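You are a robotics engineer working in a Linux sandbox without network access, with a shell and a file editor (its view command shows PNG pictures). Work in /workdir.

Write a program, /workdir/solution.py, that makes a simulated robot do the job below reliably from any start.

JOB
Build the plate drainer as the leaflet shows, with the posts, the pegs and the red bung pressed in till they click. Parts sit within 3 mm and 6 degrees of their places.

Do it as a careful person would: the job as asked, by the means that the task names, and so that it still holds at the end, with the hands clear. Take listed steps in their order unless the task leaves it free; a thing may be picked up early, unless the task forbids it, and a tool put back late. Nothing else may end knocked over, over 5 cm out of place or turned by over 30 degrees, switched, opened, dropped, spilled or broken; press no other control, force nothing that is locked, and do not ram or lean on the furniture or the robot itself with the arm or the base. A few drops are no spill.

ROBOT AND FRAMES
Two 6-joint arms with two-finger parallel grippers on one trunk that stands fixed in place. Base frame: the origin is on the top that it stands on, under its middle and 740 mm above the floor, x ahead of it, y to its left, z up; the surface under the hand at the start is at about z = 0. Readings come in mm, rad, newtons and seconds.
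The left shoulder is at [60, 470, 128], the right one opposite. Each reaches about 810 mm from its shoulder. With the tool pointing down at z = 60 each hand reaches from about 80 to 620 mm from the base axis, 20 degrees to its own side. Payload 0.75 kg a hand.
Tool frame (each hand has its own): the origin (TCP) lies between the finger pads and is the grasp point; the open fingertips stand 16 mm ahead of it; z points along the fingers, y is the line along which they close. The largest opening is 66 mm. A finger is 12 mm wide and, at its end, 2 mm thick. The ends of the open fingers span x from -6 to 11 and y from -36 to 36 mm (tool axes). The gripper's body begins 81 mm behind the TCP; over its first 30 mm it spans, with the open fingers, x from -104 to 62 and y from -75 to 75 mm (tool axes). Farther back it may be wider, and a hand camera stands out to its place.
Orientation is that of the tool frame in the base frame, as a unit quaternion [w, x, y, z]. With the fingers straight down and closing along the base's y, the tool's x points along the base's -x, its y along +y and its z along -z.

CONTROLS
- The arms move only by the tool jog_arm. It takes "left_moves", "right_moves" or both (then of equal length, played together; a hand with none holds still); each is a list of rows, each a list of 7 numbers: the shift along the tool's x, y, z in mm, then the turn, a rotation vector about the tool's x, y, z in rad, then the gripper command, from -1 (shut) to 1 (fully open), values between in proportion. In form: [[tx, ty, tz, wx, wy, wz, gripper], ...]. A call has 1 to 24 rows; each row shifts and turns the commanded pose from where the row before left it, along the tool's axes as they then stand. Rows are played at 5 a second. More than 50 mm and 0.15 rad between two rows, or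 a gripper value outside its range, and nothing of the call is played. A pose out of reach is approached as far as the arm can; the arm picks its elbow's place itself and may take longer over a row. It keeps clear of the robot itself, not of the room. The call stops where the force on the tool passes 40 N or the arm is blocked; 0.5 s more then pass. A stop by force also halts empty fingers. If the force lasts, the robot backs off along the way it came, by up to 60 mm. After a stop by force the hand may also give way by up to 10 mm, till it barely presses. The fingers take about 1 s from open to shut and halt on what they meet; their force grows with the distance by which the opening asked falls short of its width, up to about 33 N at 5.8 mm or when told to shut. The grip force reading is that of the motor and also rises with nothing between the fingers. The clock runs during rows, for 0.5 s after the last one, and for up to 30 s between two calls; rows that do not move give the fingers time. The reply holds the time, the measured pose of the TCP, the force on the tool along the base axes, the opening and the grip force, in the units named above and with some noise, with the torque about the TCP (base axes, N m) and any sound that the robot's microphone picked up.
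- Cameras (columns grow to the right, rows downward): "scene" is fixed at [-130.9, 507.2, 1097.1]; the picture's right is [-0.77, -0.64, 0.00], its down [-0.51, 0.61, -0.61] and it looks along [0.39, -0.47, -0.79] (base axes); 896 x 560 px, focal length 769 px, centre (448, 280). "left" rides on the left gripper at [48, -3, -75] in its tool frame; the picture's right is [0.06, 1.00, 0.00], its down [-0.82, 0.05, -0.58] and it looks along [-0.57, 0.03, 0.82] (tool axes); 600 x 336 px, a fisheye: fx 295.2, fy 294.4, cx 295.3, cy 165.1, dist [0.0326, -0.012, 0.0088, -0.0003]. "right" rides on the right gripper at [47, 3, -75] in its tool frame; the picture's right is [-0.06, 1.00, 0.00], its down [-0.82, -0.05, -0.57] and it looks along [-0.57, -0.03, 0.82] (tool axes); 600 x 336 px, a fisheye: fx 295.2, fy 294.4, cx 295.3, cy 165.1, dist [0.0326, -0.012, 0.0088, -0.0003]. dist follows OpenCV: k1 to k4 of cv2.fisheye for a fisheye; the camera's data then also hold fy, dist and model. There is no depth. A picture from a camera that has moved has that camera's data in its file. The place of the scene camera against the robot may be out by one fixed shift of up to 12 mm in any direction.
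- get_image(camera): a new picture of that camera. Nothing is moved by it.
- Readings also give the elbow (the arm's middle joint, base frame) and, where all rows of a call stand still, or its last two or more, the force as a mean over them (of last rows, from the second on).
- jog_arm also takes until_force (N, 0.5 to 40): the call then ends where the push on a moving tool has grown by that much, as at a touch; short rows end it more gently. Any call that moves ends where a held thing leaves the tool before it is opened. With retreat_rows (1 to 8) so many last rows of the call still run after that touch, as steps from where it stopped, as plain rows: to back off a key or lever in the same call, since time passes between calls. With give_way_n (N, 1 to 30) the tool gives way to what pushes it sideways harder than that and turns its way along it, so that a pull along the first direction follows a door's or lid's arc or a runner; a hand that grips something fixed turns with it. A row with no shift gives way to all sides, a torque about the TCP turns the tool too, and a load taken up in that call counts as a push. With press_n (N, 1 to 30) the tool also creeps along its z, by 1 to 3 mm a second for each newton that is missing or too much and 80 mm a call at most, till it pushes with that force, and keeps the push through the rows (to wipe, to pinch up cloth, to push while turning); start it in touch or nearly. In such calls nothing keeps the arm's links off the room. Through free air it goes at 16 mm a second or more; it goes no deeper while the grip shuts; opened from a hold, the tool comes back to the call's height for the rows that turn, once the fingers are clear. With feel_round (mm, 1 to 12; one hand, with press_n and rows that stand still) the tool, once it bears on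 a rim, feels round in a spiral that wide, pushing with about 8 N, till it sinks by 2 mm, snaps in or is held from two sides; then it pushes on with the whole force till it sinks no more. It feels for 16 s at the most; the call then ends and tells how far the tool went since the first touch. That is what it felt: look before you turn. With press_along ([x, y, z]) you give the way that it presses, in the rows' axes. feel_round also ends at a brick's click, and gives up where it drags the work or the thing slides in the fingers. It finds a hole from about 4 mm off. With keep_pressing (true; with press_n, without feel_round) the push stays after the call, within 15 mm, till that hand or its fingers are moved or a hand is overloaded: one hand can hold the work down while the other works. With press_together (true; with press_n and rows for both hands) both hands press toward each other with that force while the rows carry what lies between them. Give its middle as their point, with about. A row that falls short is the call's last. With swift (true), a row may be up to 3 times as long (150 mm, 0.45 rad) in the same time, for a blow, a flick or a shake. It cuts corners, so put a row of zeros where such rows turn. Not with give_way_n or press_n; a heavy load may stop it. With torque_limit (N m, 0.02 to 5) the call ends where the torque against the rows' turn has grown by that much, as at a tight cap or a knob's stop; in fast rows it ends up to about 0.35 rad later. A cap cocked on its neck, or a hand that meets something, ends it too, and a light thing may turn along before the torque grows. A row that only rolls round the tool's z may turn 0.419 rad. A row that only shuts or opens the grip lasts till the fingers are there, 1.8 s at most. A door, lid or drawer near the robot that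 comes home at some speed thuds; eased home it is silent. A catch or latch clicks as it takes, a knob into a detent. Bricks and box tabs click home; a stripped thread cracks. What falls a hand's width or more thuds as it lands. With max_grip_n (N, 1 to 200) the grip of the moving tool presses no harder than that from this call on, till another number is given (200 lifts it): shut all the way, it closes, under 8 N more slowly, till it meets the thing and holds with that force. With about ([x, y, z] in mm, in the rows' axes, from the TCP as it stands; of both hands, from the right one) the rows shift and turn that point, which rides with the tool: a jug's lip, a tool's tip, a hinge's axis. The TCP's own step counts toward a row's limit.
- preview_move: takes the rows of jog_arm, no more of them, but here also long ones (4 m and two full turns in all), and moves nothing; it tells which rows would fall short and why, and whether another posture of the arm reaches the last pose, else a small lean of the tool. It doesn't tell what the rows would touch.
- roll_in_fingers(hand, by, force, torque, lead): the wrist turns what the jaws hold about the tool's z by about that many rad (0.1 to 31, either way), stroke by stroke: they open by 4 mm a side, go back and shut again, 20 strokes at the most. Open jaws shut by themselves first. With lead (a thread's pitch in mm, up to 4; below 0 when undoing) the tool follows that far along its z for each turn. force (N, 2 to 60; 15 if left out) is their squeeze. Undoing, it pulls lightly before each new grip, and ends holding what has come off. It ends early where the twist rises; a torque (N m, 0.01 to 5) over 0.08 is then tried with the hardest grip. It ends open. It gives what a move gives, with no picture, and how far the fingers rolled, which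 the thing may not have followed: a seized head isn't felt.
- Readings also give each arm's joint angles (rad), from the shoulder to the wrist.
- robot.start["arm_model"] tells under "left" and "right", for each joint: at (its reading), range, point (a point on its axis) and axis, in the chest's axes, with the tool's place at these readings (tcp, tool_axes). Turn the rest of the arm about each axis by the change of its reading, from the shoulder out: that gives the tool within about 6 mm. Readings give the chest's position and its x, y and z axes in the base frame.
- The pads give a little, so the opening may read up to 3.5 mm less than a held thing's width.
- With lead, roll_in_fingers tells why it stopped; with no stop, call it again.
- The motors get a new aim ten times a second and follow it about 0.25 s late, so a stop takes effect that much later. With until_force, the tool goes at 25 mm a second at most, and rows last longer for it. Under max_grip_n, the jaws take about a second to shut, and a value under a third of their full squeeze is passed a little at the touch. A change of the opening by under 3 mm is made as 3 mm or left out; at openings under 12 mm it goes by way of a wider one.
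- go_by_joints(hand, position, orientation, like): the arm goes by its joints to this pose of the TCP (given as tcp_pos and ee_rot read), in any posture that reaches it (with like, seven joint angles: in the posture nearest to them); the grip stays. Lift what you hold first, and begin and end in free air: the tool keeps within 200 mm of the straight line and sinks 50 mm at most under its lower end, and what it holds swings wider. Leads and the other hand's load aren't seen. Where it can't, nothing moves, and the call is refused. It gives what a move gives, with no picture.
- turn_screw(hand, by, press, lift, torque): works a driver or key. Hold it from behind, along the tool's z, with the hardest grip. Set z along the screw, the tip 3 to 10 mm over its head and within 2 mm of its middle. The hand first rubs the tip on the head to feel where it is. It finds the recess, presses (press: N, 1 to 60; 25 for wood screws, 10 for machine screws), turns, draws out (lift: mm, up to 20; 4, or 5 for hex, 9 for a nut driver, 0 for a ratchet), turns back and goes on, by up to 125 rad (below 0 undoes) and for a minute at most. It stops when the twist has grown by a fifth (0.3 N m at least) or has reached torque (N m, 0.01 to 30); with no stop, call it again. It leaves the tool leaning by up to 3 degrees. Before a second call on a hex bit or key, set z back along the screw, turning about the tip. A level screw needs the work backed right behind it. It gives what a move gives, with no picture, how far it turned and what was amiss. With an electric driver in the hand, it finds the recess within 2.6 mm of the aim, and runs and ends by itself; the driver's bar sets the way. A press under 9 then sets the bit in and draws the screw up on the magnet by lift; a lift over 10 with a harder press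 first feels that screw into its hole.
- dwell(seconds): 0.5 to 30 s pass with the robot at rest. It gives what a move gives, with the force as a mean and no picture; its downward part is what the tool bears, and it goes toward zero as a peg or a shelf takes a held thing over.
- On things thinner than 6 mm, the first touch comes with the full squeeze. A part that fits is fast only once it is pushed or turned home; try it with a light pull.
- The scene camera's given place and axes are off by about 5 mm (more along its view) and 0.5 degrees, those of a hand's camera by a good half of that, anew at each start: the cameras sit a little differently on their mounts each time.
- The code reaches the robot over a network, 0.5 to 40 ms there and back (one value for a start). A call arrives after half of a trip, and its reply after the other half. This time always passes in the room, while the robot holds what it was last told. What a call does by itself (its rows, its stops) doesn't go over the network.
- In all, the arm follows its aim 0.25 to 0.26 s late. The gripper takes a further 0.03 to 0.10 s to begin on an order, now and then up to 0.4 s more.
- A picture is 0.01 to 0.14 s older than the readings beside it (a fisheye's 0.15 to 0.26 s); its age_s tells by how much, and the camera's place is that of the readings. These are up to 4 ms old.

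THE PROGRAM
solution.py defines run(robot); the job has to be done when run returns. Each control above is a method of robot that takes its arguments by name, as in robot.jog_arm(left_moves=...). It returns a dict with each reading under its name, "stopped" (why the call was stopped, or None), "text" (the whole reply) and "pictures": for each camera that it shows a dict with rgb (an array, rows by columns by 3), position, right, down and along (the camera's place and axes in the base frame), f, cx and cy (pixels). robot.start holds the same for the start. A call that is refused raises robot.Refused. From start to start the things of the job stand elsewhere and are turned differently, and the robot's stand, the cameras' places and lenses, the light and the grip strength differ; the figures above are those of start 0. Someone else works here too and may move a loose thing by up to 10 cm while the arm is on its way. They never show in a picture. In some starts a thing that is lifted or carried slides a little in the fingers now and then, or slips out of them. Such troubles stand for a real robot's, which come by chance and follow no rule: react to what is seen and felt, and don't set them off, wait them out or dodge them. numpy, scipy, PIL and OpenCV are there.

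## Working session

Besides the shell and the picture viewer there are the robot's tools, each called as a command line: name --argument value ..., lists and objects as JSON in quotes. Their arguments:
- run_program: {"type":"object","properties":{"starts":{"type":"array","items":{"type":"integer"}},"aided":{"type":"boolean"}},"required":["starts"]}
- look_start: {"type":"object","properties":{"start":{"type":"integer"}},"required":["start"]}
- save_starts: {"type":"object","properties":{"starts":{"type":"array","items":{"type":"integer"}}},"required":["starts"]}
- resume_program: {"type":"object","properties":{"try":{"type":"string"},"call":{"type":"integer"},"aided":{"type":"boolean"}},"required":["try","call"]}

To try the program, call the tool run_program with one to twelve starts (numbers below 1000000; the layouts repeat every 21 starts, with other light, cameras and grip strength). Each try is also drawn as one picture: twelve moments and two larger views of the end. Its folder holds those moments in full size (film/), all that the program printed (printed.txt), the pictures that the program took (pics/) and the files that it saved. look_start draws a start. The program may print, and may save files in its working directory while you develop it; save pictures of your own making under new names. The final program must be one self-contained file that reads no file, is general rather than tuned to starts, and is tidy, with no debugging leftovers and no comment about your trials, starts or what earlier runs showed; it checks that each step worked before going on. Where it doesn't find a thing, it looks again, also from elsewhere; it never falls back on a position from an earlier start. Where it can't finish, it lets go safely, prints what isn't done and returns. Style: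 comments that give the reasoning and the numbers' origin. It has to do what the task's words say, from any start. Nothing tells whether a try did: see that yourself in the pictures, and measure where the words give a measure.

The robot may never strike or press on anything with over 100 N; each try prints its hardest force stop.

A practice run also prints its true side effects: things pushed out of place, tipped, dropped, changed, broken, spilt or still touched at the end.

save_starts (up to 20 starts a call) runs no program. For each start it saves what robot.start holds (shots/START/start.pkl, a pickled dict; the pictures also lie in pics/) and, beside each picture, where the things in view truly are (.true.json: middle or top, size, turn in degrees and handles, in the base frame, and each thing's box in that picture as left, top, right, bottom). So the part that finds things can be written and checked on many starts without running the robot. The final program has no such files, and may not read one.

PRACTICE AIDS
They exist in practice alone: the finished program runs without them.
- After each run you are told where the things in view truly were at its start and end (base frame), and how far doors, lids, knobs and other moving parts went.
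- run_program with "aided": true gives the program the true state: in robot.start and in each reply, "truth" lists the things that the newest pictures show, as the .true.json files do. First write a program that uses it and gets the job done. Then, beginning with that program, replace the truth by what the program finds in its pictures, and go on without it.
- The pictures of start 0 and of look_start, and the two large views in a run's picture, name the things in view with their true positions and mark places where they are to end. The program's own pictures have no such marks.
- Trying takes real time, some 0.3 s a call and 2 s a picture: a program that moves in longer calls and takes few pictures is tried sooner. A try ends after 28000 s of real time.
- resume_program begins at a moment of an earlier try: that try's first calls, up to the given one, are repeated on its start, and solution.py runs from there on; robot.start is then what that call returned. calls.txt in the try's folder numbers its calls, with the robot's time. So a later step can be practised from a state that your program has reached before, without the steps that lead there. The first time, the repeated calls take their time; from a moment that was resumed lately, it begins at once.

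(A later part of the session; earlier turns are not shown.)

```bash
cd /workdir && cat src/30_photo.py src/40_parts.py src/50_hand.py
```

```text
# ---------------------------------------------------------------------------------------------
# Pictures, and fitting a shape to the edges in one.
# ---------------------------------------------------------------------------------------------

class Fit:
    """A shape's pose in the camera's frame, how firmly the picture holds it, and how well it fits."""

    def __init__(self, place, information=np.zeros((6, 6)), count=0, support=0.0, on_edge=None):
        self.place, self.information = place, information
        self.count, self.support, self.on_edge = count, support, on_edge


class Photo:
    def __init__(self, picture):
        self.focal = np.array([picture["f"], picture.get("fy", picture["f"])], float)
        self.centre = np.array([picture["cx"], picture["cy"]], float)
        self.bend = picture.get("dist")
        self.rgb = cv2.GaussianBlur(np.asarray(picture["rgb"], np.float32), (0, 0), 0.6)
        self.size = np.array(self.rgb.shape[1::-1])
        self.clear = np.zeros(self.rgb.shape[:2], np.uint8)
        self.clear[3:-3, 3:-3] = 1
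        self.maps = {}

    def bent(self, angle):
        """OpenCV's fisheye model: the factor by which the lens stretches an angle off its axis."""
        a, k = np.minimum(angle, 1.4) ** 2, self.bend
        return 1 + a * (k[0] + a * (k[1] + a * (k[2] + a * k[3])))

    def project(self, points):
        if self.bend is None:
            return points[..., :2] / np.maximum(points[..., 2:], 1e-3) * self.focal + self.centre
        off = np.hypot(points[..., 0], points[..., 1]) + 1e-9
        angle = np.arctan2(off, points[..., 2])
        return points[..., :2] * (angle * self.bent(angle) / off)[..., None] * self.focal + self.centre

    def rays(self, pixels):
        flat = (np.asarray(pixels, float) - self.centre) / self.focal
        if self.bend is None:
            return unit(np.concatenate([flat, np.ones_like(flat[..., :1])], -1))
        angle = off = np.linalg.norm(flat, axis=-1, keepdims=True) + 1e-9
        for _ in range(6):
            angle = off / self.bent(angle)
        return np.concatenate([flat * np.sin(angle) / off, np.cos(angle)], -1)

    def cover(self, corners, margin):
        """Rule out the part of the picture behind a convex body."""
        i, j = np.triu_indices(len(corners), 1)
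        share = np.linspace(0, 1, 7)[:, None, None]
        pixels = self.project(corners[i] * share + corners[j] * (1 - share)).reshape(-1, 2)
        hull = cv2.convexHull(pixels.round().astype(np.int32))
        cv2.fillConvexPoly(self.clear, hull, 0)
        cv2.polylines(self.clear, [hull], True, 0, 2 * margin)

    def shows(self, pixels):
        at = np.clip(pixels.round().astype(int), 0, self.size - 1)
        return self.clear[at[..., 1], at[..., 0]] > 0

    def edges(self, shape, place, others=()):
        """The shape's edge points in view: points, pixels, normals in the picture, cues, numbers."""
        eye = inverse(place)[:3, 3]
        point, tangent, side, cue, number = shape.facing(eye)
        seen = moved(place, point)
        pixel = self.project(seen)
        keep = np.flatnonzero(self.shows(pixel))
        keep = keep[~shape.hides(eye, point[keep], -0.2, 3.5)]
        for other, other_place in others:
            back = inverse(other_place)
            keep = keep[~other.hides(back[:3, 3], moved(back, seen[keep]), 1.0, 4.0)]
        point, pixel = point[keep], pixel[keep]
        along = unit(self.project(moved(place, point + 0.1 * tangent[keep])) - pixel)
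        normal = along[:, ::-1] * (1, -1)
        inward = dots(normal, self.project(moved(place, point + 0.1 * side[keep])) - pixel)
        return point, pixel, normal * np.where(inward < 0, -1, 1)[:, None], cue[keep], number[keep]

    def slopes(self, place, point):
        """How each point's pixel moves with a nudge of the shape: points x 2 x 6."""
        pixel = self.project(moved(place, point))
        by_shift = np.stack([self.project(moved(place, point + 0.01 * e)) - pixel for e in (X, Y, Z)], 2) / 0.01
        return np.concatenate([by_shift, np.cross(point[:, None], by_shift)], 2)

    @staticmethod
    def edginess(slope, level, cue):
        """Contrast per pixel, counted only where the colour changes the way the cue expects."""
        size = np.linalg.norm(slope, axis=-1) / (level.mean(-1) + 25)
        change = slope / (level + 25)
        agree = dots(change, CUES[cue]) / (np.linalg.norm(change, axis=-1) + 1e-6)
        return size * np.where(cue == ANY, 1.0, np.clip(agree / 0.2, 0, 1))

    def crossings(self, pixel, normal, cue, reach):
        """Along each normal: where edges cross it (px) and how clear each is (0 to 1)."""
        steps = np.arange(-reach - 1, reach + 1.01, 0.5)
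        line = pixel[:, None] + normal[:, None] * steps[:, None]
        profile = 0
        for aside in (-1.2, 0, 1.2):
            at = (line + aside * (normal[:, ::-1] * (1, -1))[:, None]).astype(np.float32)
            profile = profile + cv2.remap(self.rgb, at, None, cv2.INTER_CUBIC, borderMode=cv2.BORDER_REPLICATE) / 3
        slope = profile[:, 2:] - profile[:, :-2]
        level = cv2.blur(profile, (9, 1))[:, 1:-1]
        clear = self.edginess(slope, level, cue[:, None]) * self.shows(line[:, 1:-1])
        size = np.linalg.norm(slope, axis=2)
        before, here, after = size[:, :-2], size[:, 1:-1], size[:, 2:]
        peak = (here > before) & (here >= after)
        where = steps[2:-2] + 0.25 * peak * (before - after) / np.minimum(before - 2 * here + after, -1e-6)
        clear = clear[:, 1:-1] ** 2
        # The cameras' grain gives contrasts of about 0.02 a pixel; a plain edge gives 0.1 or more.
        return where, peak * clear / (clear + 0.06 ** 2)

    def fit(self, shape, guess, doubt, others=(), reach=6.0, start=None):
        """Pull a shape onto the edges within `reach` px, held by the guess and its covariance."""
        place = guess if start is None else start
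        hold = np.linalg.inv(doubt)
        for span in (reach, max(3.0, reach / 2), 2.5):
            point, pixel, normal, cue, number = self.edges(shape, place, others)
            if len(point) < 6:
                return Fit(guess)
            rows = np.einsum("ni,nij->nj", normal, self.slopes(place, point))
            where, clear = self.crossings(pixel, normal, cue, span)
            astray, step = six_of(inverse(guess) @ place), np.zeros(6)
            for width in np.geomspace(span * 0.6, max(0.7, span / 6), 6):
                miss = where - (rows @ step)[:, None]
                weights = clear * np.exp(-0.5 * (miss / width) ** 2)
                best = np.arange(len(point)), weights.argmax(1)
                # Neighbouring points share their errors, so each counts as good to 1.2 px only.
                weight = weights[best] / max(1.2, width) ** 2
                information = (rows.T * weight) @ rows
                step = np.linalg.solve(information + hold, rows.T @ (weight * where[best]) - hold @ astray)
            place = place @ nudge(step)
        on_edge = np.full(len(shape.samples), np.nan)
        on_edge[number] = weights[best]
        return Fit(place, information, len(point), weights[best].mean(), on_edge)

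    def edge_map(self, cue, blur):
        """For 12 directions: how near each pixel is to an edge that suits the cue."""
        if (cue, blur) not in self.maps:
            small = cv2.resize(self.rgb, None, fx=0.5, fy=0.5, interpolation=cv2.INTER_AREA)
            clear = self.clear[::2, ::2][:small.shape[0], :small.shape[1]]
            level = cv2.blur(small, (3, 3))
            dx, dy = (cv2.Sobel(small, -1, *d, scale=1 / 8) for d in ((1, 0), (0, 1)))
            angles = np.arange(12) * np.pi / 6
            layers = np.array([self.edginess(dx * np.cos(a) + dy * np.sin(a), level, cue) for a in angles])
            layers = layers * (layers > 0.88 * layers.max(0)) * clear
            layers = (layers ** 2 / (layers ** 2 + 0.08 ** 2)).astype(np.float32)
            disc = cv2.getStructuringElement(cv2.MORPH_ELLIPSE, (2 * blur - 1,) * 2)
            for layer in layers:
                layer[:] = cv2.GaussianBlur(cv2.dilate(layer, disc), (0, 0), 0.7 * blur)
                # Clutter has edges everywhere, so only what stands out from the surroundings counts.
                layer -= 0.7 * cv2.blur(layer, (8 * blur + 5,) * 2)
            self.maps[cue, blur] = layers * clear
        return self.maps[cue, blur]

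    def search(self, shape, guess, doubt, others=(), tries=4000):
        """Find a shape whose pose is too unsure for fit(): score random poses, then fit the best."""
        point, pixel, normal, cue, _ = self.edges(shape, guess, others)
        if len(point) < 6:
            return Fit(guess)
        root = np.linalg.cholesky(doubt)
        slopes = self.slopes(guess, point).reshape(-1, 6) @ root
        sizes, ways = np.linalg.eigh(slopes.T @ slopes / len(point))
        sizes = np.sqrt(np.maximum(sizes, 1e-9))    # px of movement for each independent way to err
        if sizes[-1] < 2.5:
            return self.fit(shape, guess, doubt, others)
        random = np.random.default_rng(0)
        some = random.permutation(len(point))[:220]
        point, cue = point[some], cue[some]
        layer = np.round(np.arctan2(normal[some, 1], normal[some, 0]) * 6 / np.pi).astype(int) % 12

        def scores(draws, blur):
            steps = draws @ ways.T @ root.T
            turned = Rotation.from_rotvec(steps[:, 3:]).as_matrix() @ point.T
            seen = moved(guess, turned.transpose(0, 2, 1) + steps[:, None, :3]).astype(np.float32)
            at = np.clip((self.project(seen) / 2 + 0.25).astype(int), 0, self.size // 2 - 1)
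            total = sum(self.edge_map(c, blur)[layer[cue == c], at[:, cue == c, 1], at[:, cue == c, 0]].sum(1)
                        for c in np.unique(cue))
            return total / len(point) - 0.002 * (draws ** 2).sum(1)

        def leaders(draws, blur, count):
            draws = draws[np.argsort(-scores(draws, blur))]
            chosen = []
            while len(draws) and len(chosen) < count:
                chosen.append(draws[0])
                draws = draws[np.linalg.norm((draws - draws[0]) * sizes, axis=1) > 2.5 * blur]
            return np.array(chosen)

        best = leaders(1.2 * random.normal(size=(tries, 6)), 3, 25)
        for blur, scatter, count in ((3, 4.0, 15), (2, 2.5, 8), (1, 1.5, 5), (1, 0.8, 3)):
            draws = np.repeat(best, 1200 // len(best), 0)
            draws += random.normal(size=draws.shape) * np.minimum(scatter / sizes, 0.6)
            best = leaders(np.vstack([best, draws]), blur, count)
        fits = [self.fit(shape, guess, doubt, others, 5.0, guess @ nudge(root @ ways @ b)) for b in best]
        return max(fits, key=lambda f: f.support * f.count ** 0.5)


# ---------------------------------------------------------------------------------------------
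# The kit. Dimensions were measured on close-up pictures. Each part's origin is the middle of
# its foot. The base's x runs from the drain to the caddy, its y toward the pegs.
# ---------------------------------------------------------------------------------------------

FLOOR = 6.0                                                     # the base's inner floor
HOOP_XS = [-96.0 + 26 * i for i in range(6)]
LEG = 45.0                                                      # half the span of a hoop's legs
PEG_SOCKETS = [(70.0, 48.0), (108.0, 48.0)]
CORNERS = [(-134.0, 84.0), (-134.0, -84.0), (134.0, 84.0), (134.0, -84.0)]
DRAIN = (-128.0, 0.0)
FENCE = (90.0, -32.0)


def base_shape():
    s = Shape()
    s.frame(150, 100, 19.7, Z, 1, BLUISH, step=7)
    s.frame(147.1, 97.1, 19.7, Z, -1, BRIGHT, step=7)
    s.frame(150, 100, 0, -Z, 1, BLUISH, step=9)
    s.solid_walls(150, 100, 3, 20)
    s.solid_box((-150, -100, 0), (150, 100, FLOOR))
    s.frame(32.8, 39.8, 21.7, Z, 1, BRIGHT, FENCE)
    s.frame(30.1, 37.1, 21.7, Z, -1, BRIGHT, FENCE)
    s.solid_walls(33, 40, 3, 22, FENCE)
    for x in HOOP_XS[:5]:
        for side in (1, -1):
            s.line((x + 13 + side * 1.15, -55, 11), (x + 13 + side * 1.15, 55, 11), Z, side * X, BRIGHT, 12)
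    # Sockets: place, height, outer radius, bore's radius. Each bore has a chamfer 1.1 mm deep.
    sockets = ([(x, y, 32, 7.4, 2.8) for x in HOOP_XS for y in (LEG, -LEG)] + [(*DRAIN, 16, 11.5, 7.1)]
               + [(*p, 26, 8.4, 4.1) for p in PEG_SOCKETS] + [(*p, 28, 10.5, 6.0) for p in CORNERS])
    for x, y, top, outer, bore in sockets:
        s.ring((x, y, top), outer, (0, 1), (1, 0), BRIGHT)
        s.ring((x, y, top - 1.1), bore, (-1, 1), (-1, 0), BRIGHT, 12)
        s.outline((x, y, FLOOR + 1), (x, y, top - 2), outer, ANY, 6)
        s.solid_bar((x, y, 0), (x, y, top - 1.6), outer)
    return s


BASE = base_shape()


# ---------------------------------------------------------------------------------------------
# The gripper, in the tool's frame. A finger's points are given from the plane of its pad.
# ---------------------------------------------------------------------------------------------

OPEN = 66.0
PAD_X, TIP_Z = 3.5, 16.0        # the middle of the fingertips' ends
# Two convex bodies that together cover a finger as its camera sees it: blade and knuckle.
FINGER_BODIES = [
    np.array([(8.5, 0, 16), (-1, 0, 16), (8.8, 2.5, 16), (21, 32, -47), (-28, 7.5, -57), (-22, 45, -57), (15, 8, -57)]),
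    np.array([(x, y, z) for y in (6, 26) for x, z in ((29, -52), (26, -46), (18, -46), (24, -62), (10, -70))])]


def finger_outline(gap):
    """The three edges of each fingertip that stand out dark against the room."""
    s, to_camera = Shape(), np.array([0.5, 0, -0.9])
    for side in (1, -1):
        mirror, pad = np.array([1, side, 1]), side * gap / 2 * Y
        for a, b, inward in (((8.8, 3.1, 14.9), (14.9, 18, -16.9), -Z), ((7.8, -0.1, 15.9), (-0.7, -0.1, 15.9), Y),
                             ((-0.7, -0.1, 15.9), (-20.7, 5.5, -36.9), Y)):
            s.add(*s.between(a * mirror + pad, b * mirror + pad, 1.5), to_camera, -to_camera - inward * mirror, 0, DARK)
    return s


def hand_balls(gap):
    """Balls (x, y, z, radius) that fill the gripper, for keeping it off things."""
    balls = []
    for z in (14.5, 12, 9, 5, 0, -7, -16, -27, -40, -54):
        back = TIP_Z - z
        inner, outer = 0.1 * max(back - 10, 0), 2.5 + 0.42 * back
        radius, half = (outer - inner) / 2, 4.5 + 0.34 * back
        for x in np.linspace(radius - half, half - radius, max(2, int(half / radius) + 1)):
            balls += [(x + PAD_X - 0.03 * back, side * (gap / 2 + inner + radius), z, radius) for side in (1, -1)]
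    balls += [(x, y, -94, 15) for x in (-12, 12) for y in range(-60, 61, 15)]           # the fingers' slide
    balls += [(0, 0, z, 34) for z in (-115, -145, -175, -200)]                           # motor and wrist
    balls += [(50, 0, -80, 15), (34, 0, -95, 15)]                                        # camera
    balls += [(-50, 0, -140, 22), (-82, 0, -116, 28), (-90, 0, -140, 30)]                # bracket
    return np.array(balls)
```

```bash
cd /workdir && cat src/55_arm.py src/60_chart.py
```

```text
# ---------------------------------------------------------------------------------------------
# An arm: its kinematics, the errors of these, and moves that allow for the joints' friction.
# ---------------------------------------------------------------------------------------------

class Trouble(Exception):
    """A step did not work out; the caller may try it another way."""


class Chain:
    """The arm as robot.start describes it: six revolute joints."""

    JOINTS = [0, 1, 3, 4, 5, 6]     # the third entry of the readings is no joint

    def __init__(self, start, side):
        model, chest = start["arm_model"][side], pose(start["chest position"])
        self.home, self.limits = np.array(model["at"])[self.JOINTS], np.array(model["range"])[self.JOINTS]
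        self.axes = unit(np.array(model["axis"])[self.JOINTS])
        self.points = moved(chest, np.array(model["point"])[self.JOINTS])
        self.tool = chest @ pose(model["tcp"], Rotation.from_matrix(np.transpose(model["tool_axes"])).as_matrix())

    def forward(self, angles):
        """The tool's pose, and each joint's axis and a point on it."""
        turned, shifted, axes, points = np.eye(3), np.zeros(3), np.zeros((6, 3)), np.zeros((6, 3))
        for i in range(6):
            axes[i], points[i] = turned @ self.axes[i], turned @ self.points[i] + shifted
            turned = turned @ rotation(self.axes[i] * (angles[i] - self.home[i]))
            shifted = points[i] - turned @ self.points[i]
        return pose(shifted, turned) @ self.tool, axes, points

    def slopes(self, angles):
        """The tool's pose and its Jacobian (base axes)."""
        tool, axes, points = self.forward(angles)
        return tool, np.vstack([np.cross(axes, tool[:3, 3] - points).T, axes.T])


def pose_error(goal, now):
    return np.r_[goal[:3, 3] - now[:3, 3], cv2.Rodrigues(goal[:3, :3] @ now[:3, :3].T)[0].ravel()]


def blend(a, b, share):
    error = pose_error(b, a) * share
    return pose(a[:3, 3] + error[:3], rotation(error[3:]) @ a[:3, :3])


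class Arm:
    # What the readings don't know, as standard deviations: where the arm's foot stands, the
    # joints' zeros, the gripper's seat on the wrist, and the sag of shoulder, elbow and wrist.
    ERRORS = np.r_[[5] * 3, [0.6 * DEG] * 3, np.array([3, 3, 3, 4, 4, 4]) * DEG, [0.7] * 3, [0.4 * DEG] * 3,
                   [0.5 * DEG] * 3]
    # How far a joint's command must lead it before it moves (rad), from small reversing steps.
    SLACK = np.array([2.5, 11.5, 6.0, 2.5, 3.0, 4.5]) * 1e-3
    # With a straighter elbow, friction alone reads as 40 N and stops the move.
    STRAIGHTEST = 0.5

    def __init__(self, robot, side):
        self.robot, self.side, self.chain = robot, side, Chain(robot.start, side)
        self.errors = np.zeros(len(self.ERRORS))
        self.opening, self.sounds = OPEN, ""
        self.slack, self.way = self.SLACK.copy(), np.zeros(6)
        self.read(robot.start)
        self.restart_command()
        self.given_mount = self.mount = inverse(self.chain.tool) @ camera_pose(robot.start["pictures"][side])

    def refined(self, angles, measured, rounding):
        """Joint angles that square rounded ones with the tool's measured pose."""
        tool, slopes = self.chain.slopes(angles)
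        weighed = slopes.T / np.array([0.12] * 3 + [1e-3] * 3) ** 2
        return angles + np.linalg.solve(weighed @ slopes + np.eye(6) / rounding ** 2, weighed @ pose_error(measured, tool))

    def read(self, reply):
        w, x, y, z = reply[self.side + "_ee_rot"]
        measured = pose(reply[self.side + "_tcp_pos"], Rotation.from_quat([x, y, z, w]).as_matrix())
        self.angles = self.refined(np.array(reply[self.side + "_joint angles"])[Chain.JOINTS], measured, 6e-4)
        self.gap, self.force = reply[self.side + "_finger_gap"], np.array(reply[self.side + "_contact_force"])

    def restart_command(self):
        self.command, self.lead = self.angles.copy(), np.zeros(6)
        self.way[:] = 0

    def true_pose(self, angles, errors=None):
        errors = self.errors if errors is None else errors
        tool, axes, points = self.chain.forward(angles)
        # Sag grows with how far the hand stands out from a joint, here in units of 400 mm.
        levers = dots(np.cross(tool[:3, 3] - 100 * tool[:3, 2] - points, -Z), axes) / 400
        bent = angles + errors[6:12]
        bent[[1, 2, 4]] += errors[18:] * levers[[1, 2, 4]]
        foot = shift(*self.chain.points[0])
        return foot @ nudge(errors[:6]) @ inverse(foot) @ self.chain.forward(bent)[0] @ nudge(errors[12:18])

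    @property
    def tool(self):
        return self.true_pose(self.angles)

    def posture(self, goal):
        """Joint angles for a tool pose, elbow up and wrist unflipped, by the nominal geometry."""
        shoulder, elbow, wrist = self.chain.points[[1, 2, 4]]
        upper, fore = np.linalg.norm(elbow - shoulder), np.linalg.norm(wrist - elbow)
        out = goal[:3, 3] - goal[:3, 2] * np.linalg.norm(self.chain.tool[:3, 3] - wrist) - shoulder
        far = np.linalg.norm(out)
        if not 150 < far < upper + fore - 2:
            return None

        def arm_angles(v):
            d = np.linalg.norm(v)
            rise = np.arcsin(v[2] / d) + np.arccos((upper ** 2 + d ** 2 - fore ** 2) / (2 * upper * d))
            bend = np.arccos((d ** 2 - upper ** 2 - fore ** 2) / (2 * upper * fore))
            return np.array([np.arctan2(v[1], v[0]) * self.chain.axes[0, 2], -rise, bend])

        angles = self.chain.home.copy()
        angles[:3] += arm_angles(out) - arm_angles(wrist - shoulder)
        angles[3:5] = 0, self.chain.home[4]
        _, axes, points = self.chain.forward(angles)
        forearm = unit(points[4] - points[2])
        under = np.cross(axes[4], forearm)
        level = self.chain.home[4] - np.arccos(unit(wrist - elbow) @ self.chain.tool[:3, 2])
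        angles[3] = np.arctan2(np.cross(under, goal[:3, 2]) @ axes[3], under @ goal[:3, 2])
        angles[4] = level + np.arccos(np.clip(forearm @ goal[:3, 2], -1, 1))
        tool, axes, _ = self.chain.forward(angles)
        angles[5] = wrap(angles[5] + np.arctan2(np.cross(tool[:3, 0], goal[:3, 0]) @ axes[5], tool[:3, 0] @ goal[:3, 0]))
        return angles

    def solve(self, goal, seed=None):
        """Joint readings at which the tool truly stands at a pose, or None if it is out of reach."""
        angles = self.posture(goal) if seed is None else seed.copy()
        if angles is None:
            return None
        for _ in range(12):
            error = pose_error(goal, self.true_pose(angles))
            if abs(error[:3]).max() < 0.03 and abs(error[3:]).max() < 2e-4:
                return angles
            step = np.linalg.lstsq(self.chain.slopes(angles + self.errors[6:12])[1], error, rcond=None)[0]
            angles += step / max(1, abs(step).max() / 0.4)
        return None

    def ease(self, angles):
        """How far (rad) a posture is from the joints' ends, a straight elbow and a straight wrist."""
        if angles is None:
            return -1.0
        ends = np.minimum(angles - self.chain.limits[:, 0], self.chain.limits[:, 1] - angles).min()
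        return min(ends - 0.1, angles[2] - self.STRAIGHTEST, angles[4] - 0.25)

    def play(self, commands, **options):
        """Send joint commands as rows of jog_arm, one row each."""
        grip = float(np.clip(2 * self.opening / OPEN - 1, -1, 1))
        for first in range(0, len(commands), 24):
            rows, here = [], self.chain.forward(self.command)[0]
            for command in commands[first:first + 24]:
                there = self.chain.forward(command)[0]
                rows.append([*six_of(inverse(here) @ there).tolist(), grip])
                here, self.command = there, command.copy()
            reply = self.robot.jog_arm(**{self.side + "_moves": rows}, **options)
            self.read(reply)
            self.sounds += reply["text"]
            if reply["stopped"]:
                self.restart_command()
                raise Trouble(f"the {self.side} arm {reply['stopped']}")

    def rows_between(self, first, last, speed):
        """Even steps of the joints that jog_arm accepts: 50 mm and 0.15 rad a row, five a second."""
        count = 1
        while True:
            steps = np.linspace(first, last, count + 1)
            poses = [self.chain.forward(step)[0] for step in steps]
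            moves = np.array([pose_error(b, a) for a, b in zip(poses, poses[1:])])
            excess = max(np.linalg.norm(moves[:, :3], axis=1).max() / min(48, speed / 5 + 15),
                         np.linalg.norm(moves[:, 3:], axis=1).max() / 0.145, abs(steps[1] - first).max() / 0.2)
            if excess <= 1:
                return list(steps[1:])
            count = max(count + 1, int(count * excess))

    def follow(self, path, speed=200.0):
        """Run through joint postures. Each command leads by the slack in the way its joint goes."""
        before, way_before, commands = self.angles.copy(), self.way.copy(), []
        here, command, way = self.angles.copy(), self.command.copy(), np.zeros(6)
        for posture in path:
            going = abs(posture - here) > 6e-4
            way[going], here[going] = np.sign(posture - here)[going], posture[going]
            goal = np.where(going, posture + self.lead + way * self.slack, command)
            commands += self.rows_between(command, goal, speed)
            command = goal
        self.play(commands + [command])
        self.learn_friction(before, way_before, way)

    def learn_friction(self, before, way_before, way):
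        """Update the middle of each joint's dead band from where the joint came to rest."""
        lag, went = self.command - self.angles, self.angles - before
        surprise = lag - self.lead - way * self.slack
        slid = (way != 0) & (abs(went) > 1.5e-3)
        # A short step back measures the width of the band; a long one mostly the change in sag.
        back = slid & (way == -way_before) & (abs(went).max() < 0.08)
        self.slack[back] = np.clip(self.slack + 0.15 * way * surprise, 0.6 * self.SLACK, 1.5 * self.SLACK)[back]
        stuck = (way != 0) & ~slid
        self.lead[slid] = (lag - way * self.slack)[slid]
        self.lead[stuck] += (way * np.maximum(way * surprise, 0))[stuck]
        self.way[slid] = way[slid]

    def line(self, goals, speed=200.0, start=None):
        """The postures along straight lines through tool poses, a row's time apart."""
        angles = self.angles if start is None else start
        here, path = self.true_pose(angles), []
        for goal in goals:
            error = pose_error(goal, here)
            count = int(np.ceil(max(np.linalg.norm(error[:3]) / (speed / 5), np.linalg.norm(error[3:]) / 0.12, 0.1)))
            for i in range(count):
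                angles = self.solve(blend(here, goal, (i + 1) / count), angles)
                if self.ease(angles) < -0.09:
                    raise Trouble(f"a way is out of the {self.side} arm's reach")
                path.append(angles)
            here = goal
        return path

    def go(self, *goals, speed=200.0):
        self.follow(self.line(goals, speed), speed)

    def settle(self, goal, within, points=((0, 0, 0),), tries=6):
        """Creep up on a pose till the given points of the tool's frame are near their places."""
        for attempt in range(tries + 1):
            miss = moved(self.tool, points) - moved(goal, points)
            worst = np.linalg.norm(miss * (1, 1, 0.5), axis=1).max()
            if worst < within or attempt == tries:
                return worst
            self.go(goal)

    def open_to(self, opening, **options):
        self.opening = opening
        self.play([self.command] * 2, **options)

    def photograph(self):
        picture = self.robot.get_image(camera=self.side)["pictures"][self.side]
        # A resting arm creeps toward its command, so the picture's own pose is the newest reading.
        self.angles = self.refined(self.angles, camera_pose(picture) @ inverse(self.given_mount), 3e-3)
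        photo = Photo(picture)
        photo.arm, photo.angles = self, self.angles.copy()
        for body in FINGER_BODIES:
            for side in (1, -1):
                photo.cover(moved(inverse(self.mount), (body + self.gap / 2 * Y) * (1, side, 1)), 3)
        return photo

    def find_fingers(self, picture):
        """The camera sits some millimetres off its given place: measure that on the fingertips."""
        fit = Photo(picture).search(finger_outline(self.gap), inverse(self.mount), spread(2.5, 0.4), tries=1500)
        if fit.support > 0.6:
            self.mount = inverse(fit.place)
        return fit.support > 0.6


def camera_pose(picture):
    axes = np.transpose([picture["right"], picture["down"], picture["along"]])
    return pose(picture["position"], Rotation.from_matrix(axes).as_matrix())


def pointing(yaw=0.0, pitch=0.0, roll=0.0):
    """Tool axes, from degrees. At zero the fingers point down and the camera looks ahead (+x);
    pitch swings the fingers ahead, roll to the left, and yaw then turns it all to the left."""
    return rotation(Z * yaw * DEG) @ rotation(-Y * pitch * DEG) @ rotation(X * roll * DEG) @ np.diag([-1.0, 1, -1])


# ---------------------------------------------------------------------------------------------
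# The chart: one Kalman filter for the errors of both arms and the places of things on the table.
# ---------------------------------------------------------------------------------------------

class Chart:
    # What the model of an arm leaves unexplained in one picture, taken at the wrist.
    ARM_NOISE = spread(0.3, 0.08)

    def __init__(self, arms):
        self.arms, self.slots = arms, {}
        self.state, self.covariance = np.zeros(0), np.zeros((0, 0))
        for arm in arms:
            self.enter(arm, arm.errors, arm.ERRORS)

    def enter(self, key, values, deviations):
        """Start, or start again, the estimate for an arm or a thing."""
        if key not in self.slots:
            self.slots[key] = np.arange(len(values)) + len(self.state)
            self.state = np.pad(self.state, (0, len(values)))
            self.covariance = np.pad(self.covariance, (0, len(values)))
        slot = self.slots[key]
        self.state[slot] = values
        self.covariance[slot, :] = self.covariance[:, slot] = 0
        self.covariance[slot, slot] = np.square(deviations)

    def put(self, thing, place, mm, degrees):
        self.enter(thing, [*place[:2, 3], heading(place)], [mm, mm, degrees * DEG])

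    def loosen(self, thing, mm, degrees):
        """The thing may have been nudged by about this much."""
        slot = self.slots[thing]
        self.covariance[slot, slot] += np.square([mm, mm, degrees * DEG])

    def place(self, thing):
        return on_table(*self.state[self.slots[thing]])

    def camera(self, photo):
        return photo.arm.true_pose(photo.angles) @ photo.arm.mount

    def expect(self, photo, thing, state):
        """A thing's pose in the camera's frame, its slopes by the state, and the arm's own noise."""
        arm, slots = photo.arm, (self.slots[photo.arm], self.slots[thing])

        def view(x):
            return inverse(arm.true_pose(photo.angles, x[slots[0]]) @ arm.mount) @ on_table(*x[slots[1]])

        place, slopes = view(state), np.zeros((6, len(state)))
        for i in np.concatenate(slots):
            slopes[:, i] = six_of(inverse(place) @ view(state + 1e-5 * (np.arange(len(state)) == i))) / 1e-5
        wrist = carry(inverse(place) @ inverse(arm.mount) @ shift(0, 0, -100))
        return place, slopes, wrist @ self.ARM_NOISE @ wrist.T

    def guess(self, photo, thing):
        """Where a thing should show in a picture, and the covariance of that."""
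        place, slopes, noise = self.expect(photo, thing, self.state)
        return place, slopes @ self.covariance @ slopes.T + noise

    def absorb(self, photo, thing, fit):
        """Update the chart by a fit. Returns False, changing nothing, if the two can't be squared."""
        # However many edge points there are, the shapes themselves are good to about 0.1 mm only.
        error = np.linalg.inv(fit.information + np.linalg.inv(spread(300, 200))) + spread(0.1, 0.03)
        state = self.state
        for _ in range(3):
            place, slopes, noise = self.expect(photo, thing, state)
            news = six_of(inverse(place) @ fit.place) + slopes @ (state - self.state)
            trust = np.linalg.inv(slopes @ self.covariance @ slopes.T + noise + error)
            gain = self.covariance @ slopes.T @ trust
            state, last = self.state + gain @ news, state
            if abs(slopes @ (state - last))[:3].max() < 1.5:
                break
        if news @ trust @ news > 60:
            return False
        self.state, self.covariance = state, self.covariance - gain @ slopes @ self.covariance
        self.covariance = (self.covariance + self.covariance.T) / 2
        for arm in self.arms:
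            arm.errors = self.state[self.slots[arm]]
        return True

    def rework(self, sightings):
        """Go through the first sightings again, now that the errors are known well enough to be
        treated as linear."""
        for arm in self.arms:
            self.enter(arm, arm.errors, arm.ERRORS)
        for thing in {thing for _, thing, _ in sightings}:
            self.put(thing, self.place(thing), 30, 10)
        for sighting in sightings:
            self.absorb(*sighting)
```

```bash
cd /workdir && cat build.sh rec.py e1.py dv.py prep.py pm.py lay.py
```

```text
#!/bin/bash
# usage: build.sh [experiment file]; without it the final program is built
cd /workdir
if [ -n "$1" ]; then cat src/*.py rec.py "$@" > solution.py; else cat src/*.py > solution.py; fi
python3 -m py_compile solution.py
class Rec:
    """Development wrapper: records every call and reply."""
    def __init__(s,robot):
        import time
        s._r=robot;s.start=robot.start;s.Refused=robot.Refused;s.log=[('start',{},s._strip(robot.start))];s._t=time.time()
    def _strip(s,o):
        o=dict(o);o['pictures']={c:{k:v for k,v in p.items() if k!='rgb'} for c,p in o.get('pictures',{}).items()};return o
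    def __getattr__(s,n):
        def f(**k):
            o=getattr(s._r,n)(**k);s.log.append((n,k,s._strip(o)))
            for c,p in o.get('pictures',{}).items():
                import cv2,os
                os.makedirs('im',exist_ok=True);cv2.imwrite(f'im/{len(s.log)-1:04d}_{c}.png',p['rgb'][...,::-1])
            return o
        return f
    def save(s):
        import pickle,time
        pickle.dump(s.log,open('log.pkl','wb'));print('real time',round(time.time()-s._t),'from',time.strftime('%H:%M:%S',time.gmtime(s._t)))
SIGHT = unit((-0.3, 0, 0.95))
def view_pose(arm, target, distance, axes):
    return pose(np.asarray(target) - axes @ (SIGHT * distance + arm.mount[:3, 3]), axes)
def run(robot):
    robot=Rec(robot)
    np.set_printoptions(suppress=True,linewidth=200,precision=2)
    try: go(robot)
    finally: robot.save()
def hop(arm,goal,high=200):
    q=arm.solve(goal)
    if arm.ease(q)<0: print('  out of reach',arm.side,goal[:3,3]);return False
    here=arm.tool
    try:
        path=[]
        if here[2,3]<high-5:
            up=arm.solve(shift(0,0,high-here[2,3])@here,arm.angles)
            if arm.ease(up)>-0.05:path.append(up)
        if goal[2,3]<high-5:
            up=arm.solve(shift(0,0,high-goal[2,3])@goal,q)
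            if arm.ease(up)>-0.05:path.append(up)
        arm.follow(path+[q])
    except Trouble as t:print(t);return False
    print('  miss',pose_error(goal,arm.tool)[:3],pose_error(goal,arm.tool)[3:]/DEG,end=' ')
    return True
def go(robot):
    L,R=Arm(robot,'left'),Arm(robot,'right')
    for a in(L,R):print(a.find_fingers(robot.start['pictures'][a.side]))
    T={}
    for t in robot.start['truth']:T.setdefault(t['name'],[]).append(t)
    print({k:len(v) for k,v in T.items()})
    ch=Chart([L,R]);ch.put('base',on_table(395,-200,-90*DEG),30,6)
    S=[]
    def see(arm):
        ph=arm.photograph();g,d=ch.guess(ph,'base');f=ph.search(BASE,g,d);e=six_of(inverse(g)@f.place)
        ok=ch.absorb(ph,'base',f) if f.support>0.5 and f.count>100 else None
        print(arm.side,len(robot.log)-1,'sup %.2f'%f.support,f.count,e[:3],e[3:]/DEG,np.sqrt(np.diag(d))[:3],ok)
        if ok:S.append((ph,'base',f))
    hop(L,pose((250,280,260),pointing(-40)))
    for k,(yaw,pitch,roll,dist,off) in enumerate([(0,-5,0,350,0),(70,25,0,280,-40),(-20,20,25,260,40),(40,-15,-22,230,0),(110,10,20,220,60)]):
        c=moved(ch.place('base'),(off,0,16))
        if hop(R,view_pose(R,c,dist,pointing(yaw,pitch,roll)),0):see(R)
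    ch.rework(S)
    def tour(arm,c,views):
        for yaw,pitch,roll,dist in views:
            if hop(arm,view_pose(arm,c,dist,pointing(yaw,pitch,roll))):see(arm)
    hop(R,pose((300,-400,280),pointing(20)))
    c=moved(ch.place('base'),(-60,0,16))
    for yaw,pitch,roll,dist in [(-60,35,0,350),(-15,15,-35,330),(-100,35,20,330),(-50,25,0,260),(-70,50,0,300)]:
        if hop(L,view_pose(L,c,dist,pointing(yaw,pitch,roll)),0):see(L)
    ch.rework(S)
    print(ch.state[-3:],L.errors[6:12]/DEG,R.errors[6:12]/DEG)
    hoops=np.mean([t['centre'] for t in T['plate hoop']],0)
    tour(L,hoops,[(-60,10,0,250),(0,0,0,230),(-90,30,0,250),(-20,40,0,230),(-130,20,0,220),(-45,35,0,230)])
    tour(L,np.array(T['caddy divider'][0]['centre']),[(-90,45,0,160),(-30,35,0,160),(-130,35,0,160),(0,0,-20,190)])
    tour(L,np.array(T['drain bung'][0]['centre']),[(-30,35,0,120),(-30,55,0,130),(-10,35,-10,130)])
    for t in T['short rail']:tour(L,np.array(t['centre']),[(-10,10,0,230),(-60,25,0,220)])
    hop(L,pose((250,280,260),pointing(-40)))
    tour(R,np.array(T['spoon caddy'][0]['centre'])+(0,0,20),[(0,-15,0,170),(40,20,0,170),(-40,20,0,200),(90,-5,0,170),(0,35,0,190)])
    posts=np.mean([t['centre'] for t in T['corner post']],0)+(20,20,10)
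    tour(R,posts,[(0,-10,0,220),(90,30,0,210),(-70,30,0,210),(30,35,0,200),(140,25,0,210),(-30,20,0,200)])
    for t in T['long rail']:
        e=np.array([np.cos(t['yaw']*DEG),np.sin(t['yaw']*DEG),0]);e*=np.sign(e[1])
        tour(R,np.array(t['centre']),[(0,-10,0,260)])
        tour(R,np.array(t['centre'])+120*e,[(90,15,0,140),(20,10,0,140)])
    tour(R,np.array([520,-200,100]),[(0,40,0,330),(40,40,0,300)])
    # servo test
    for p in [(-96,-45,80),(134,-84,90),(-134,84,120),(70,48,100)]:
        g=pose(moved(ch.place('base'),p),pointing(40,10))
        if hop(R,g):
            for i in range(5):R.go(g);print(pose_error(g,R.tool)[:3],end=' ')
            print(R.slack*1e3)
    hop(R,pose((300,-300,280),pointing(20)))
"""Offline helpers."""
import glob,json,pickle,time,sys
for _f in sorted(glob.glob('/workdir/src/*.py')): exec(compile(open(_f).read(),_f,'exec'))
np.set_printoptions(suppress=True,linewidth=200,precision=2)
def loadpic(png):
    c=json.load(open(png[:-4]+'.json'));c['rgb']=cv2.imread(png)[...,::-1];return c
def campose(c): return pose(c['position'],Rotation.from_matrix(np.array([c['right'],c['down'],c['along']]).T).as_matrix())
def toolpose(o,side):
    q=o[side+'_ee_rot'];return pose(o[side+'_tcp_pos'],Rotation.from_quat([*q[1:],q[0]]).as_matrix())
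def runpics(run):
    log=pickle.load(open(run+'/log.pkl','rb'));last=log[0][2];out=[]
    for i,(n,k,o) in enumerate(log):
        if 'left_tcp_pos' in o:last=o
        if n=='get_image':
            c=dict(o['pictures'][k['camera']]);c['rgb']=cv2.imread(f"{run}/im/{i:04d}_{k['camera']}.png")[...,::-1]
            out.append((i,k['camera'],c,last))
    return out
def overlay(ph,items,s=3,crop=None,gamma=0.8,mask=True):
    im=cv2.resize((255*(np.clip(ph.rgb,0,255)/255)**gamma).astype(np.uint8),None,fx=s,fy=s,interpolation=cv2.INTER_CUBIC)[...,::-1].copy()
    if mask:
        cs,_=cv2.findContours(cv2.resize(ph.clear,None,fx=s,fy=s,interpolation=cv2.INTER_NEAREST),cv2.RETR_LIST,cv2.CHAIN_APPROX_SIMPLE);cv2.drawContours(im,cs,-1,(255,0,255),1)
    for it in items:
        sh,pl=it[:2];oth=[x[:2] for x in items if x is not it]
        p,px,n,c,num=ph.edges(sh,pl,oth)
        oe=it[2][num] if len(it)>2 and it[2] is not None else np.ones(len(num))
        for a,b,w in zip(px,n,oe):
            a=(a+0.5)*s-0.5;t=b[::-1]*(1,-1)*max(1,s*0.7)
            cv2.line(im,tuple(((a-t)*16).astype(int)),tuple(((a+t)*16).astype(int)),(0,255,0) if w>0.3 else (0,0,255),1,cv2.LINE_AA,4)
    if crop:im=im[int(crop[1]*s):int(crop[3]*s),int(crop[0]*s):int(crop[2]*s)]
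    return im
def tile(ims,out,cols=2):
    h=max(i.shape[0] for i in ims);w=max(i.shape[1] for i in ims);M=np.zeros((h*((len(ims)+cols-1)//cols),w*min(cols,len(ims)),3),np.uint8)
    for k,i in enumerate(ims):M[k//cols*h:k//cols*h+i.shape[0],k%cols*w:k%cols*w+i.shape[1]]=i
    cv2.imwrite('/workdir/v/'+out+'.png',M)
def triang(obs):
    A=np.zeros((3,3));b=np.zeros(3)
    for o,d in obs:
        M=np.eye(3)-np.outer(d,d);A+=M;b+=M@o
    return np.linalg.solve(A,b)
def bundle(build,par,views,free,doubt,iters=4,reach=3.0,shared=False,psig=2.0,verbose=True):
    """views: list of dict(ph,place,guess,others,arg). Refines model parameters and poses together."""
    par=dict(par);hold=np.linalg.inv(doubt);nf=len(free)
    for it in range(iters):
        nv=1 if shared else len(views);H=np.zeros((nf+6*nv,)*2);g=np.zeros(nf+6*nv);sup=[];res=[]
        cache={}
        for k,v in enumerate(views):
            arg=v.get('arg',())
            if arg not in cache:cache[arg]=(build(par,*arg),[build({**par,n:par[n]+1e-3},*arg) for n in free])
            sh,shs=cache[arg];ph=v['ph'];pl=v['place'];eye=inverse(pl)[:3,3]
            p,px,n,c,num=ph.edges(sh,pl,v.get('others',()))
            if len(p)<6:continue
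            rows=np.einsum('ni,nij->nj',n,ph.slopes(pl,p));J=np.zeros((len(p),len(g)))
            for j,s2 in enumerate(shs):
                if len(s2.samples)!=len(sh.samples):continue
                p2,_,_,_,n2=s2.facing(eye);full=np.full((len(sh.samples),3),np.nan);full[n2]=p2
                J[:,j]=np.nan_to_num(dots(rows[:,:3],(full[num]-p)/1e-3))
            o=nf+(0 if shared else 6*k);J[:,o:o+6]=rows
            wh,cl=ph.crossings(px,n,c,reach);w=cl*np.exp(-0.5*(wh/(reach*0.45))**2);b=np.arange(len(p)),w.argmax(1);w=w[b];r=wh[b]
            H+=(J.T*w)@J;g+=J.T@(w*r);sup.append(w.mean());res.append(np.sqrt((w*r*r).sum()/w.sum()))
            oe=np.full(len(sh.samples),np.nan);oe[num]=w;v['on']=oe
            if not shared or k==0:H[o:o+6,o:o+6]+=hold;g[o:o+6]-=hold@six_of(inverse(v['guess'])@pl)
        H[:nf,:nf]+=np.eye(nf)/psig**2;d=np.linalg.solve(H+1e-9*np.eye(len(H)),g)
        for j,n in enumerate(free):par[n]+=d[j]
        for k,v in enumerate(views):o=nf+(0 if shared else 6*k);v['place']=v['place']@nudge(d[o:o+6])
    sd=np.sqrt(np.diag(np.linalg.inv(H+1e-9*np.eye(len(H))))[:nf])
    if verbose:print('support %.2f rms %.2f'%(np.mean(sup),np.mean(res)),' '.join(f'{n}={par[n]:.2f}({s:.2f})' for n,s in zip(free,sd)))
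    return par
def nominal_ik(chain,goal,q):
    q=q.copy()
    for _ in range(30):
        t,J=chain.slopes(q);e=pose_error(goal,t)
        if abs(e).max()<1e-6:break
        q+=np.linalg.lstsq(J,e,rcond=None)[0]
    return q
def fake_robot(run):
    log=pickle.load(open(run+'/log.pkl','rb'))
    class Fake:
        start=dict(log[0][2]);start['pictures']={s:loadpic(f'{run}/pics/000_{s}.png') for s in('left','right')}
        def get_image(s,camera):return {'pictures':{camera:s.pic}}
    return Fake(),log
def joint_log(run,side):
    """per jog call: index, rows' joint commands, measured angles, reply"""
    rob,log=fake_robot(run);A=Arm(rob,side);cmd=A.angles.copy();out=[]
    for i,(n,k,o) in enumerate(log):
        if n!='jog_arm' or side+'_moves' not in k:continue
        T=A.chain.forward(cmd)[0];cs=[]
        for r in k[side+'_moves']:
            T=T@nudge(np.array(r[:6]));cmd=nominal_ik(A.chain,T,cmd);cs.append(cmd)
        A.read(o);out.append((i,np.array(cs),A.angles.copy(),o,k))
        if o['stopped']:cmd=A.angles.copy()
    return out
def plot(series,w=600,h=260,title=''):
    im=np.full((h,w,3),255,np.uint8);al=np.concatenate([np.asarray(s,float) for s in series]);lo,hi=al.min(),al.max();hi+=1e-9
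    cols=[(0,0,0),(0,0,255),(255,0,0),(0,150,0),(200,0,200),(0,160,200),(120,120,120)]
    for s,c in zip(series,cols):
        pts=np.c_[np.linspace(10,w-10,len(s)),h-10-(np.asarray(s)-lo)/(hi-lo)*(h-30)]
        cv2.polylines(im,[(pts*16).astype(np.int32)],False,c,1,cv2.LINE_AA,4)
        for p in pts:cv2.circle(im,tuple(p.astype(int)),2,c,-1)
    cv2.putText(im,f'{title} [{lo:.1f},{hi:.1f}]',(5,14),0,0.45,(0,0,0));return im
def replay(run,verbose=False):
    rob,log=fake_robot(run);A={s:Arm(rob,s) for s in('left','right')}
    for a in A.values():a.find_fingers(rob.start['pictures'][a.side])
    ch=Chart(list(A.values()));ch.put('base',on_table(395,-200,-90*DEG),30,6);S=[];P={}
    for i,cam,c,o in runpics(run):
        if cam=='scene':continue
        a=A[cam];a.read(o);q=a.angles.copy();rob.pic=c;ph=a.photograph();P[i]=ph;ph.number=i
        g,d=ch.guess(ph,'base');f=ph.search(BASE,g,d);e=six_of(inverse(g)@f.place)
        ok=ch.absorb(ph,'base',f) if f.support>0.55 and f.count>150 else None
        if verbose:print(i,cam,'sup %.2f'%f.support,f.count,e[:3],e[3:]/DEG,ok,(ph.angles-q)*1e3)
        if ok:S.append((ph,'base',f))
        if len(S) in(5,10) and ok:ch.rework(S)
    ch.rework(S)
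    for ph in P.values():ph.cam=ch.camera(ph);ph.maps={}
    return rob,A,ch,P
def views():
    D=pickle.load(open('/workdir/views.pkl','rb'));out={}
    for n,(P,T) in D.items():
        Q={}
        for i,d in P.items():
            p=Photo.__new__(Photo);p.__dict__=dict(d,rgb=d['rgb'].astype(np.float32));Q[i]=p
        out[n]=(Q,T)
    return out
def crop_at(ph,point,half=(110,80),s=4,items=(),gamma=.7):
    c=ph.project(moved(inverse(ph.cam),point));x=int(np.clip(c[0]-half[0],0,600-2*half[0]));y=int(np.clip(c[1]-half[1],0,336-2*half[1]))
    im=overlay(ph,list(items),s,(x,y,x+2*half[0],y+2*half[1]),gamma,False).copy();cv2.putText(im,f'{ph.number} @{x},{y}',(3,16),0,.55,(0,255,255),1);return im
from dv import *
import lay
def load(n,run=None):
    rob,A,ch,P=replay(run or f'runs/007_start{n}')
    T={}
    for t in lay.things(n):T.setdefault(t['name'],[]).append(on_table(*t['centre'][:2],t['yaw']*DEG))
    G=ch.place('base')@inverse(T['drainer base'][0])
    for ph in P.values():ph.arm=ph.arm.side
    return P,{k:[G@t for t in v] for k,v in T.items()}
if __name__=='__main__':
    D={}
    for n in(0,1,14):
        P,T=load(n);D[n]=({i:dict(p.__dict__,rgb=p.rgb.astype(np.float16)) for i,p in P.items()},T)
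    pickle.dump(D,open('views.pkl','wb'))
from dv import *
def hoop(p):
    s=Shape();a=np.linspace(0,np.pi/2,5);c=p['c'];leg=p['leg'];top=p['top']
    half=np.vstack([(0,leg,0),np.c_[0*a,leg-c+c*np.cos(a),top-c+c*np.sin(a)]]);pts=np.vstack([half,half[::-1]*(1,-1,1)])
    for u,v in zip(pts,pts[1:]):s.outline(u,v,p['r'],PALE,4.1);s.solid_bar(u,v,p['r'])
    return s
def divider(p):
    s=Shape();w,h,t=p['dw'],p['dh'],p['dt']
    half=np.array([(0,w,0),(0,w,h-p['dz']),(0,w-p['dy'],h)]);pts=np.vstack([half,half[::-1]*(1,-1,1),half[:1]])
    for u,v in zip(pts,pts[1:]):
        for side in(1,-1):s.line(u+side*t*X,v+side*t*X,side*X,np.cross(v-u,X),YELLOWISH,3.1)
    s.solid_box((-t,-w,0),(t,w,h-p['dz']));s.solid_box((-t,p['dy']/2-w,0),(t,w-p['dy']/2,h-p['dz']/2));s.solid_box((-t,p['dy']-w,0),(t,w-p['dy'],h))
    return s
def stand(p):
    s=Shape();s.box(p['sx'],p['sy'],0,p['sz'],ANY,(p['sc'],0),7.1)
    for side in(1,-1):s.box(p['cw'],p['cy'],p['sz'],p['cz'],ANY,(p['dx']+side*p['cx'],0),5.1)
    for i in range(6):s=s.plus(hoop(p),(-75+30*i,0,4))
    return s.plus(divider(p),(p['dx'],0,32))
PS=dict(c=15,leg=45,top=92.4,r=2.5,dw=25.3,dh=98,dt=2,dz=12,dy=10,sx=110,sy=58,sz=32,sc=-15,cw=2,cy=28,cz=54,dx=-105,cx=4.3)
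def fitall(build,par,V,where,ids,free,iters=4,reach=3.0,show=None,doubt=spread(.7,.2),half=(110,80),z=50,s=4):
    vs=[]
    for n,idl in ids.items():
        P,T=V[n];W=where(n,T);sh=build(par)
        for k in range(2):
            H=np.zeros((3,3));g=np.zeros(3)
            for i in idl:
                ph=P[i];gs=inverse(ph.cam)@W;f=ph.search(sh,gs,spread((2.5,2.5,.7),(.2,.2,1.2)) if k==0 else spread(.8,.3))
                if f.count<20:continue
                e=six_of(inverse(gs)@f.place)[[0,1,5]];w=f.count*f.support**3;H+=w*np.eye(3);g+=w*e
            d=np.linalg.solve(H,g);W=W@on_table(*d)
        for i in idl:
            ph=P[i];gs=inverse(ph.cam)@W;f=ph.fit(sh,gs,doubt,reach=4);vs.append(dict(ph=ph,place=f.place,guess=gs,W=W,n=n))
    for r in (reach,2.0):par=bundle(build,par,vs,free,doubt,iters,r)
    if show:
        sh=build(par);tile([crop_at(v['ph'],v['W'][:3,3]+(0,0,z),half,s,[(sh,v['place'],v.get('on'))]) for v in vs if (v['n'],v['ph'].number) in show],'a',2)
    return par,vs
import json,glob,numpy as np,cv2
def things(s):
    seen={}
    for f in glob.glob(f'/workdir/shots/{s}/pics/*.true.json'):
        for t in json.load(open(f))['things'] or []:
            seen[(t['name'],tuple(t['centre']))]=t
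    return list(seen.values())
COL={'drainer base':(150,150,150),'plate hoop':(255,255,255),'spoon caddy':(0,200,0),'long rail':(255,120,0),'short rail':(90,90,90),'drain bung':(0,0,255),'corner post':(200,200,255)}
def draw(s,k=0.36):
    im=np.full((int(850*k),int(1250*k),3),30,np.uint8)
    P=lambda x,y:(int((570-y)*k),int((780-x)*k))
    for x in range(0,800,100):cv2.line(im,P(x,570),P(x,-680),(50,50,50))
    for y in range(-600,600,100):cv2.line(im,P(-70,y),P(780,y),(50,50,50) if y else (80,80,80))
    for sy in(470,-470):
        cv2.circle(im,P(60,sy),int(100*k),(0,120,120));cv2.circle(im,P(60,sy),int(570*k),(0,70,70))
    cv2.circle(im,P(0,0),int(50*k),(0,120,120))
    for t in things(s):
        c=np.array(t['centre'][:2]);a=np.radians(t['yaw']);u=np.array([np.cos(a),np.sin(a)]);v=np.array([-u[1],u[0]])
        pts=[P(*(c+i*u*t['size'][0]/2+j*v*t['size'][1]/2)) for i,j in((1,1),(1,-1),(-1,-1),(-1,1))]
        cv2.polylines(im,[np.array(pts)],True,COL.get(t['name'],(0,255,255)),1,cv2.LINE_AA)
    cv2.putText(im,str(s),(5,20),0,0.6,(255,255,255));return im
if __name__=='__main__':
    print({t['name'] for s in range(20) for t in things(s)})
    cv2.imwrite('v/a.png',np.vstack([np.hstack([draw(s) for s in range(r*4,r*4+4)]) for r in range(5)]))
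```

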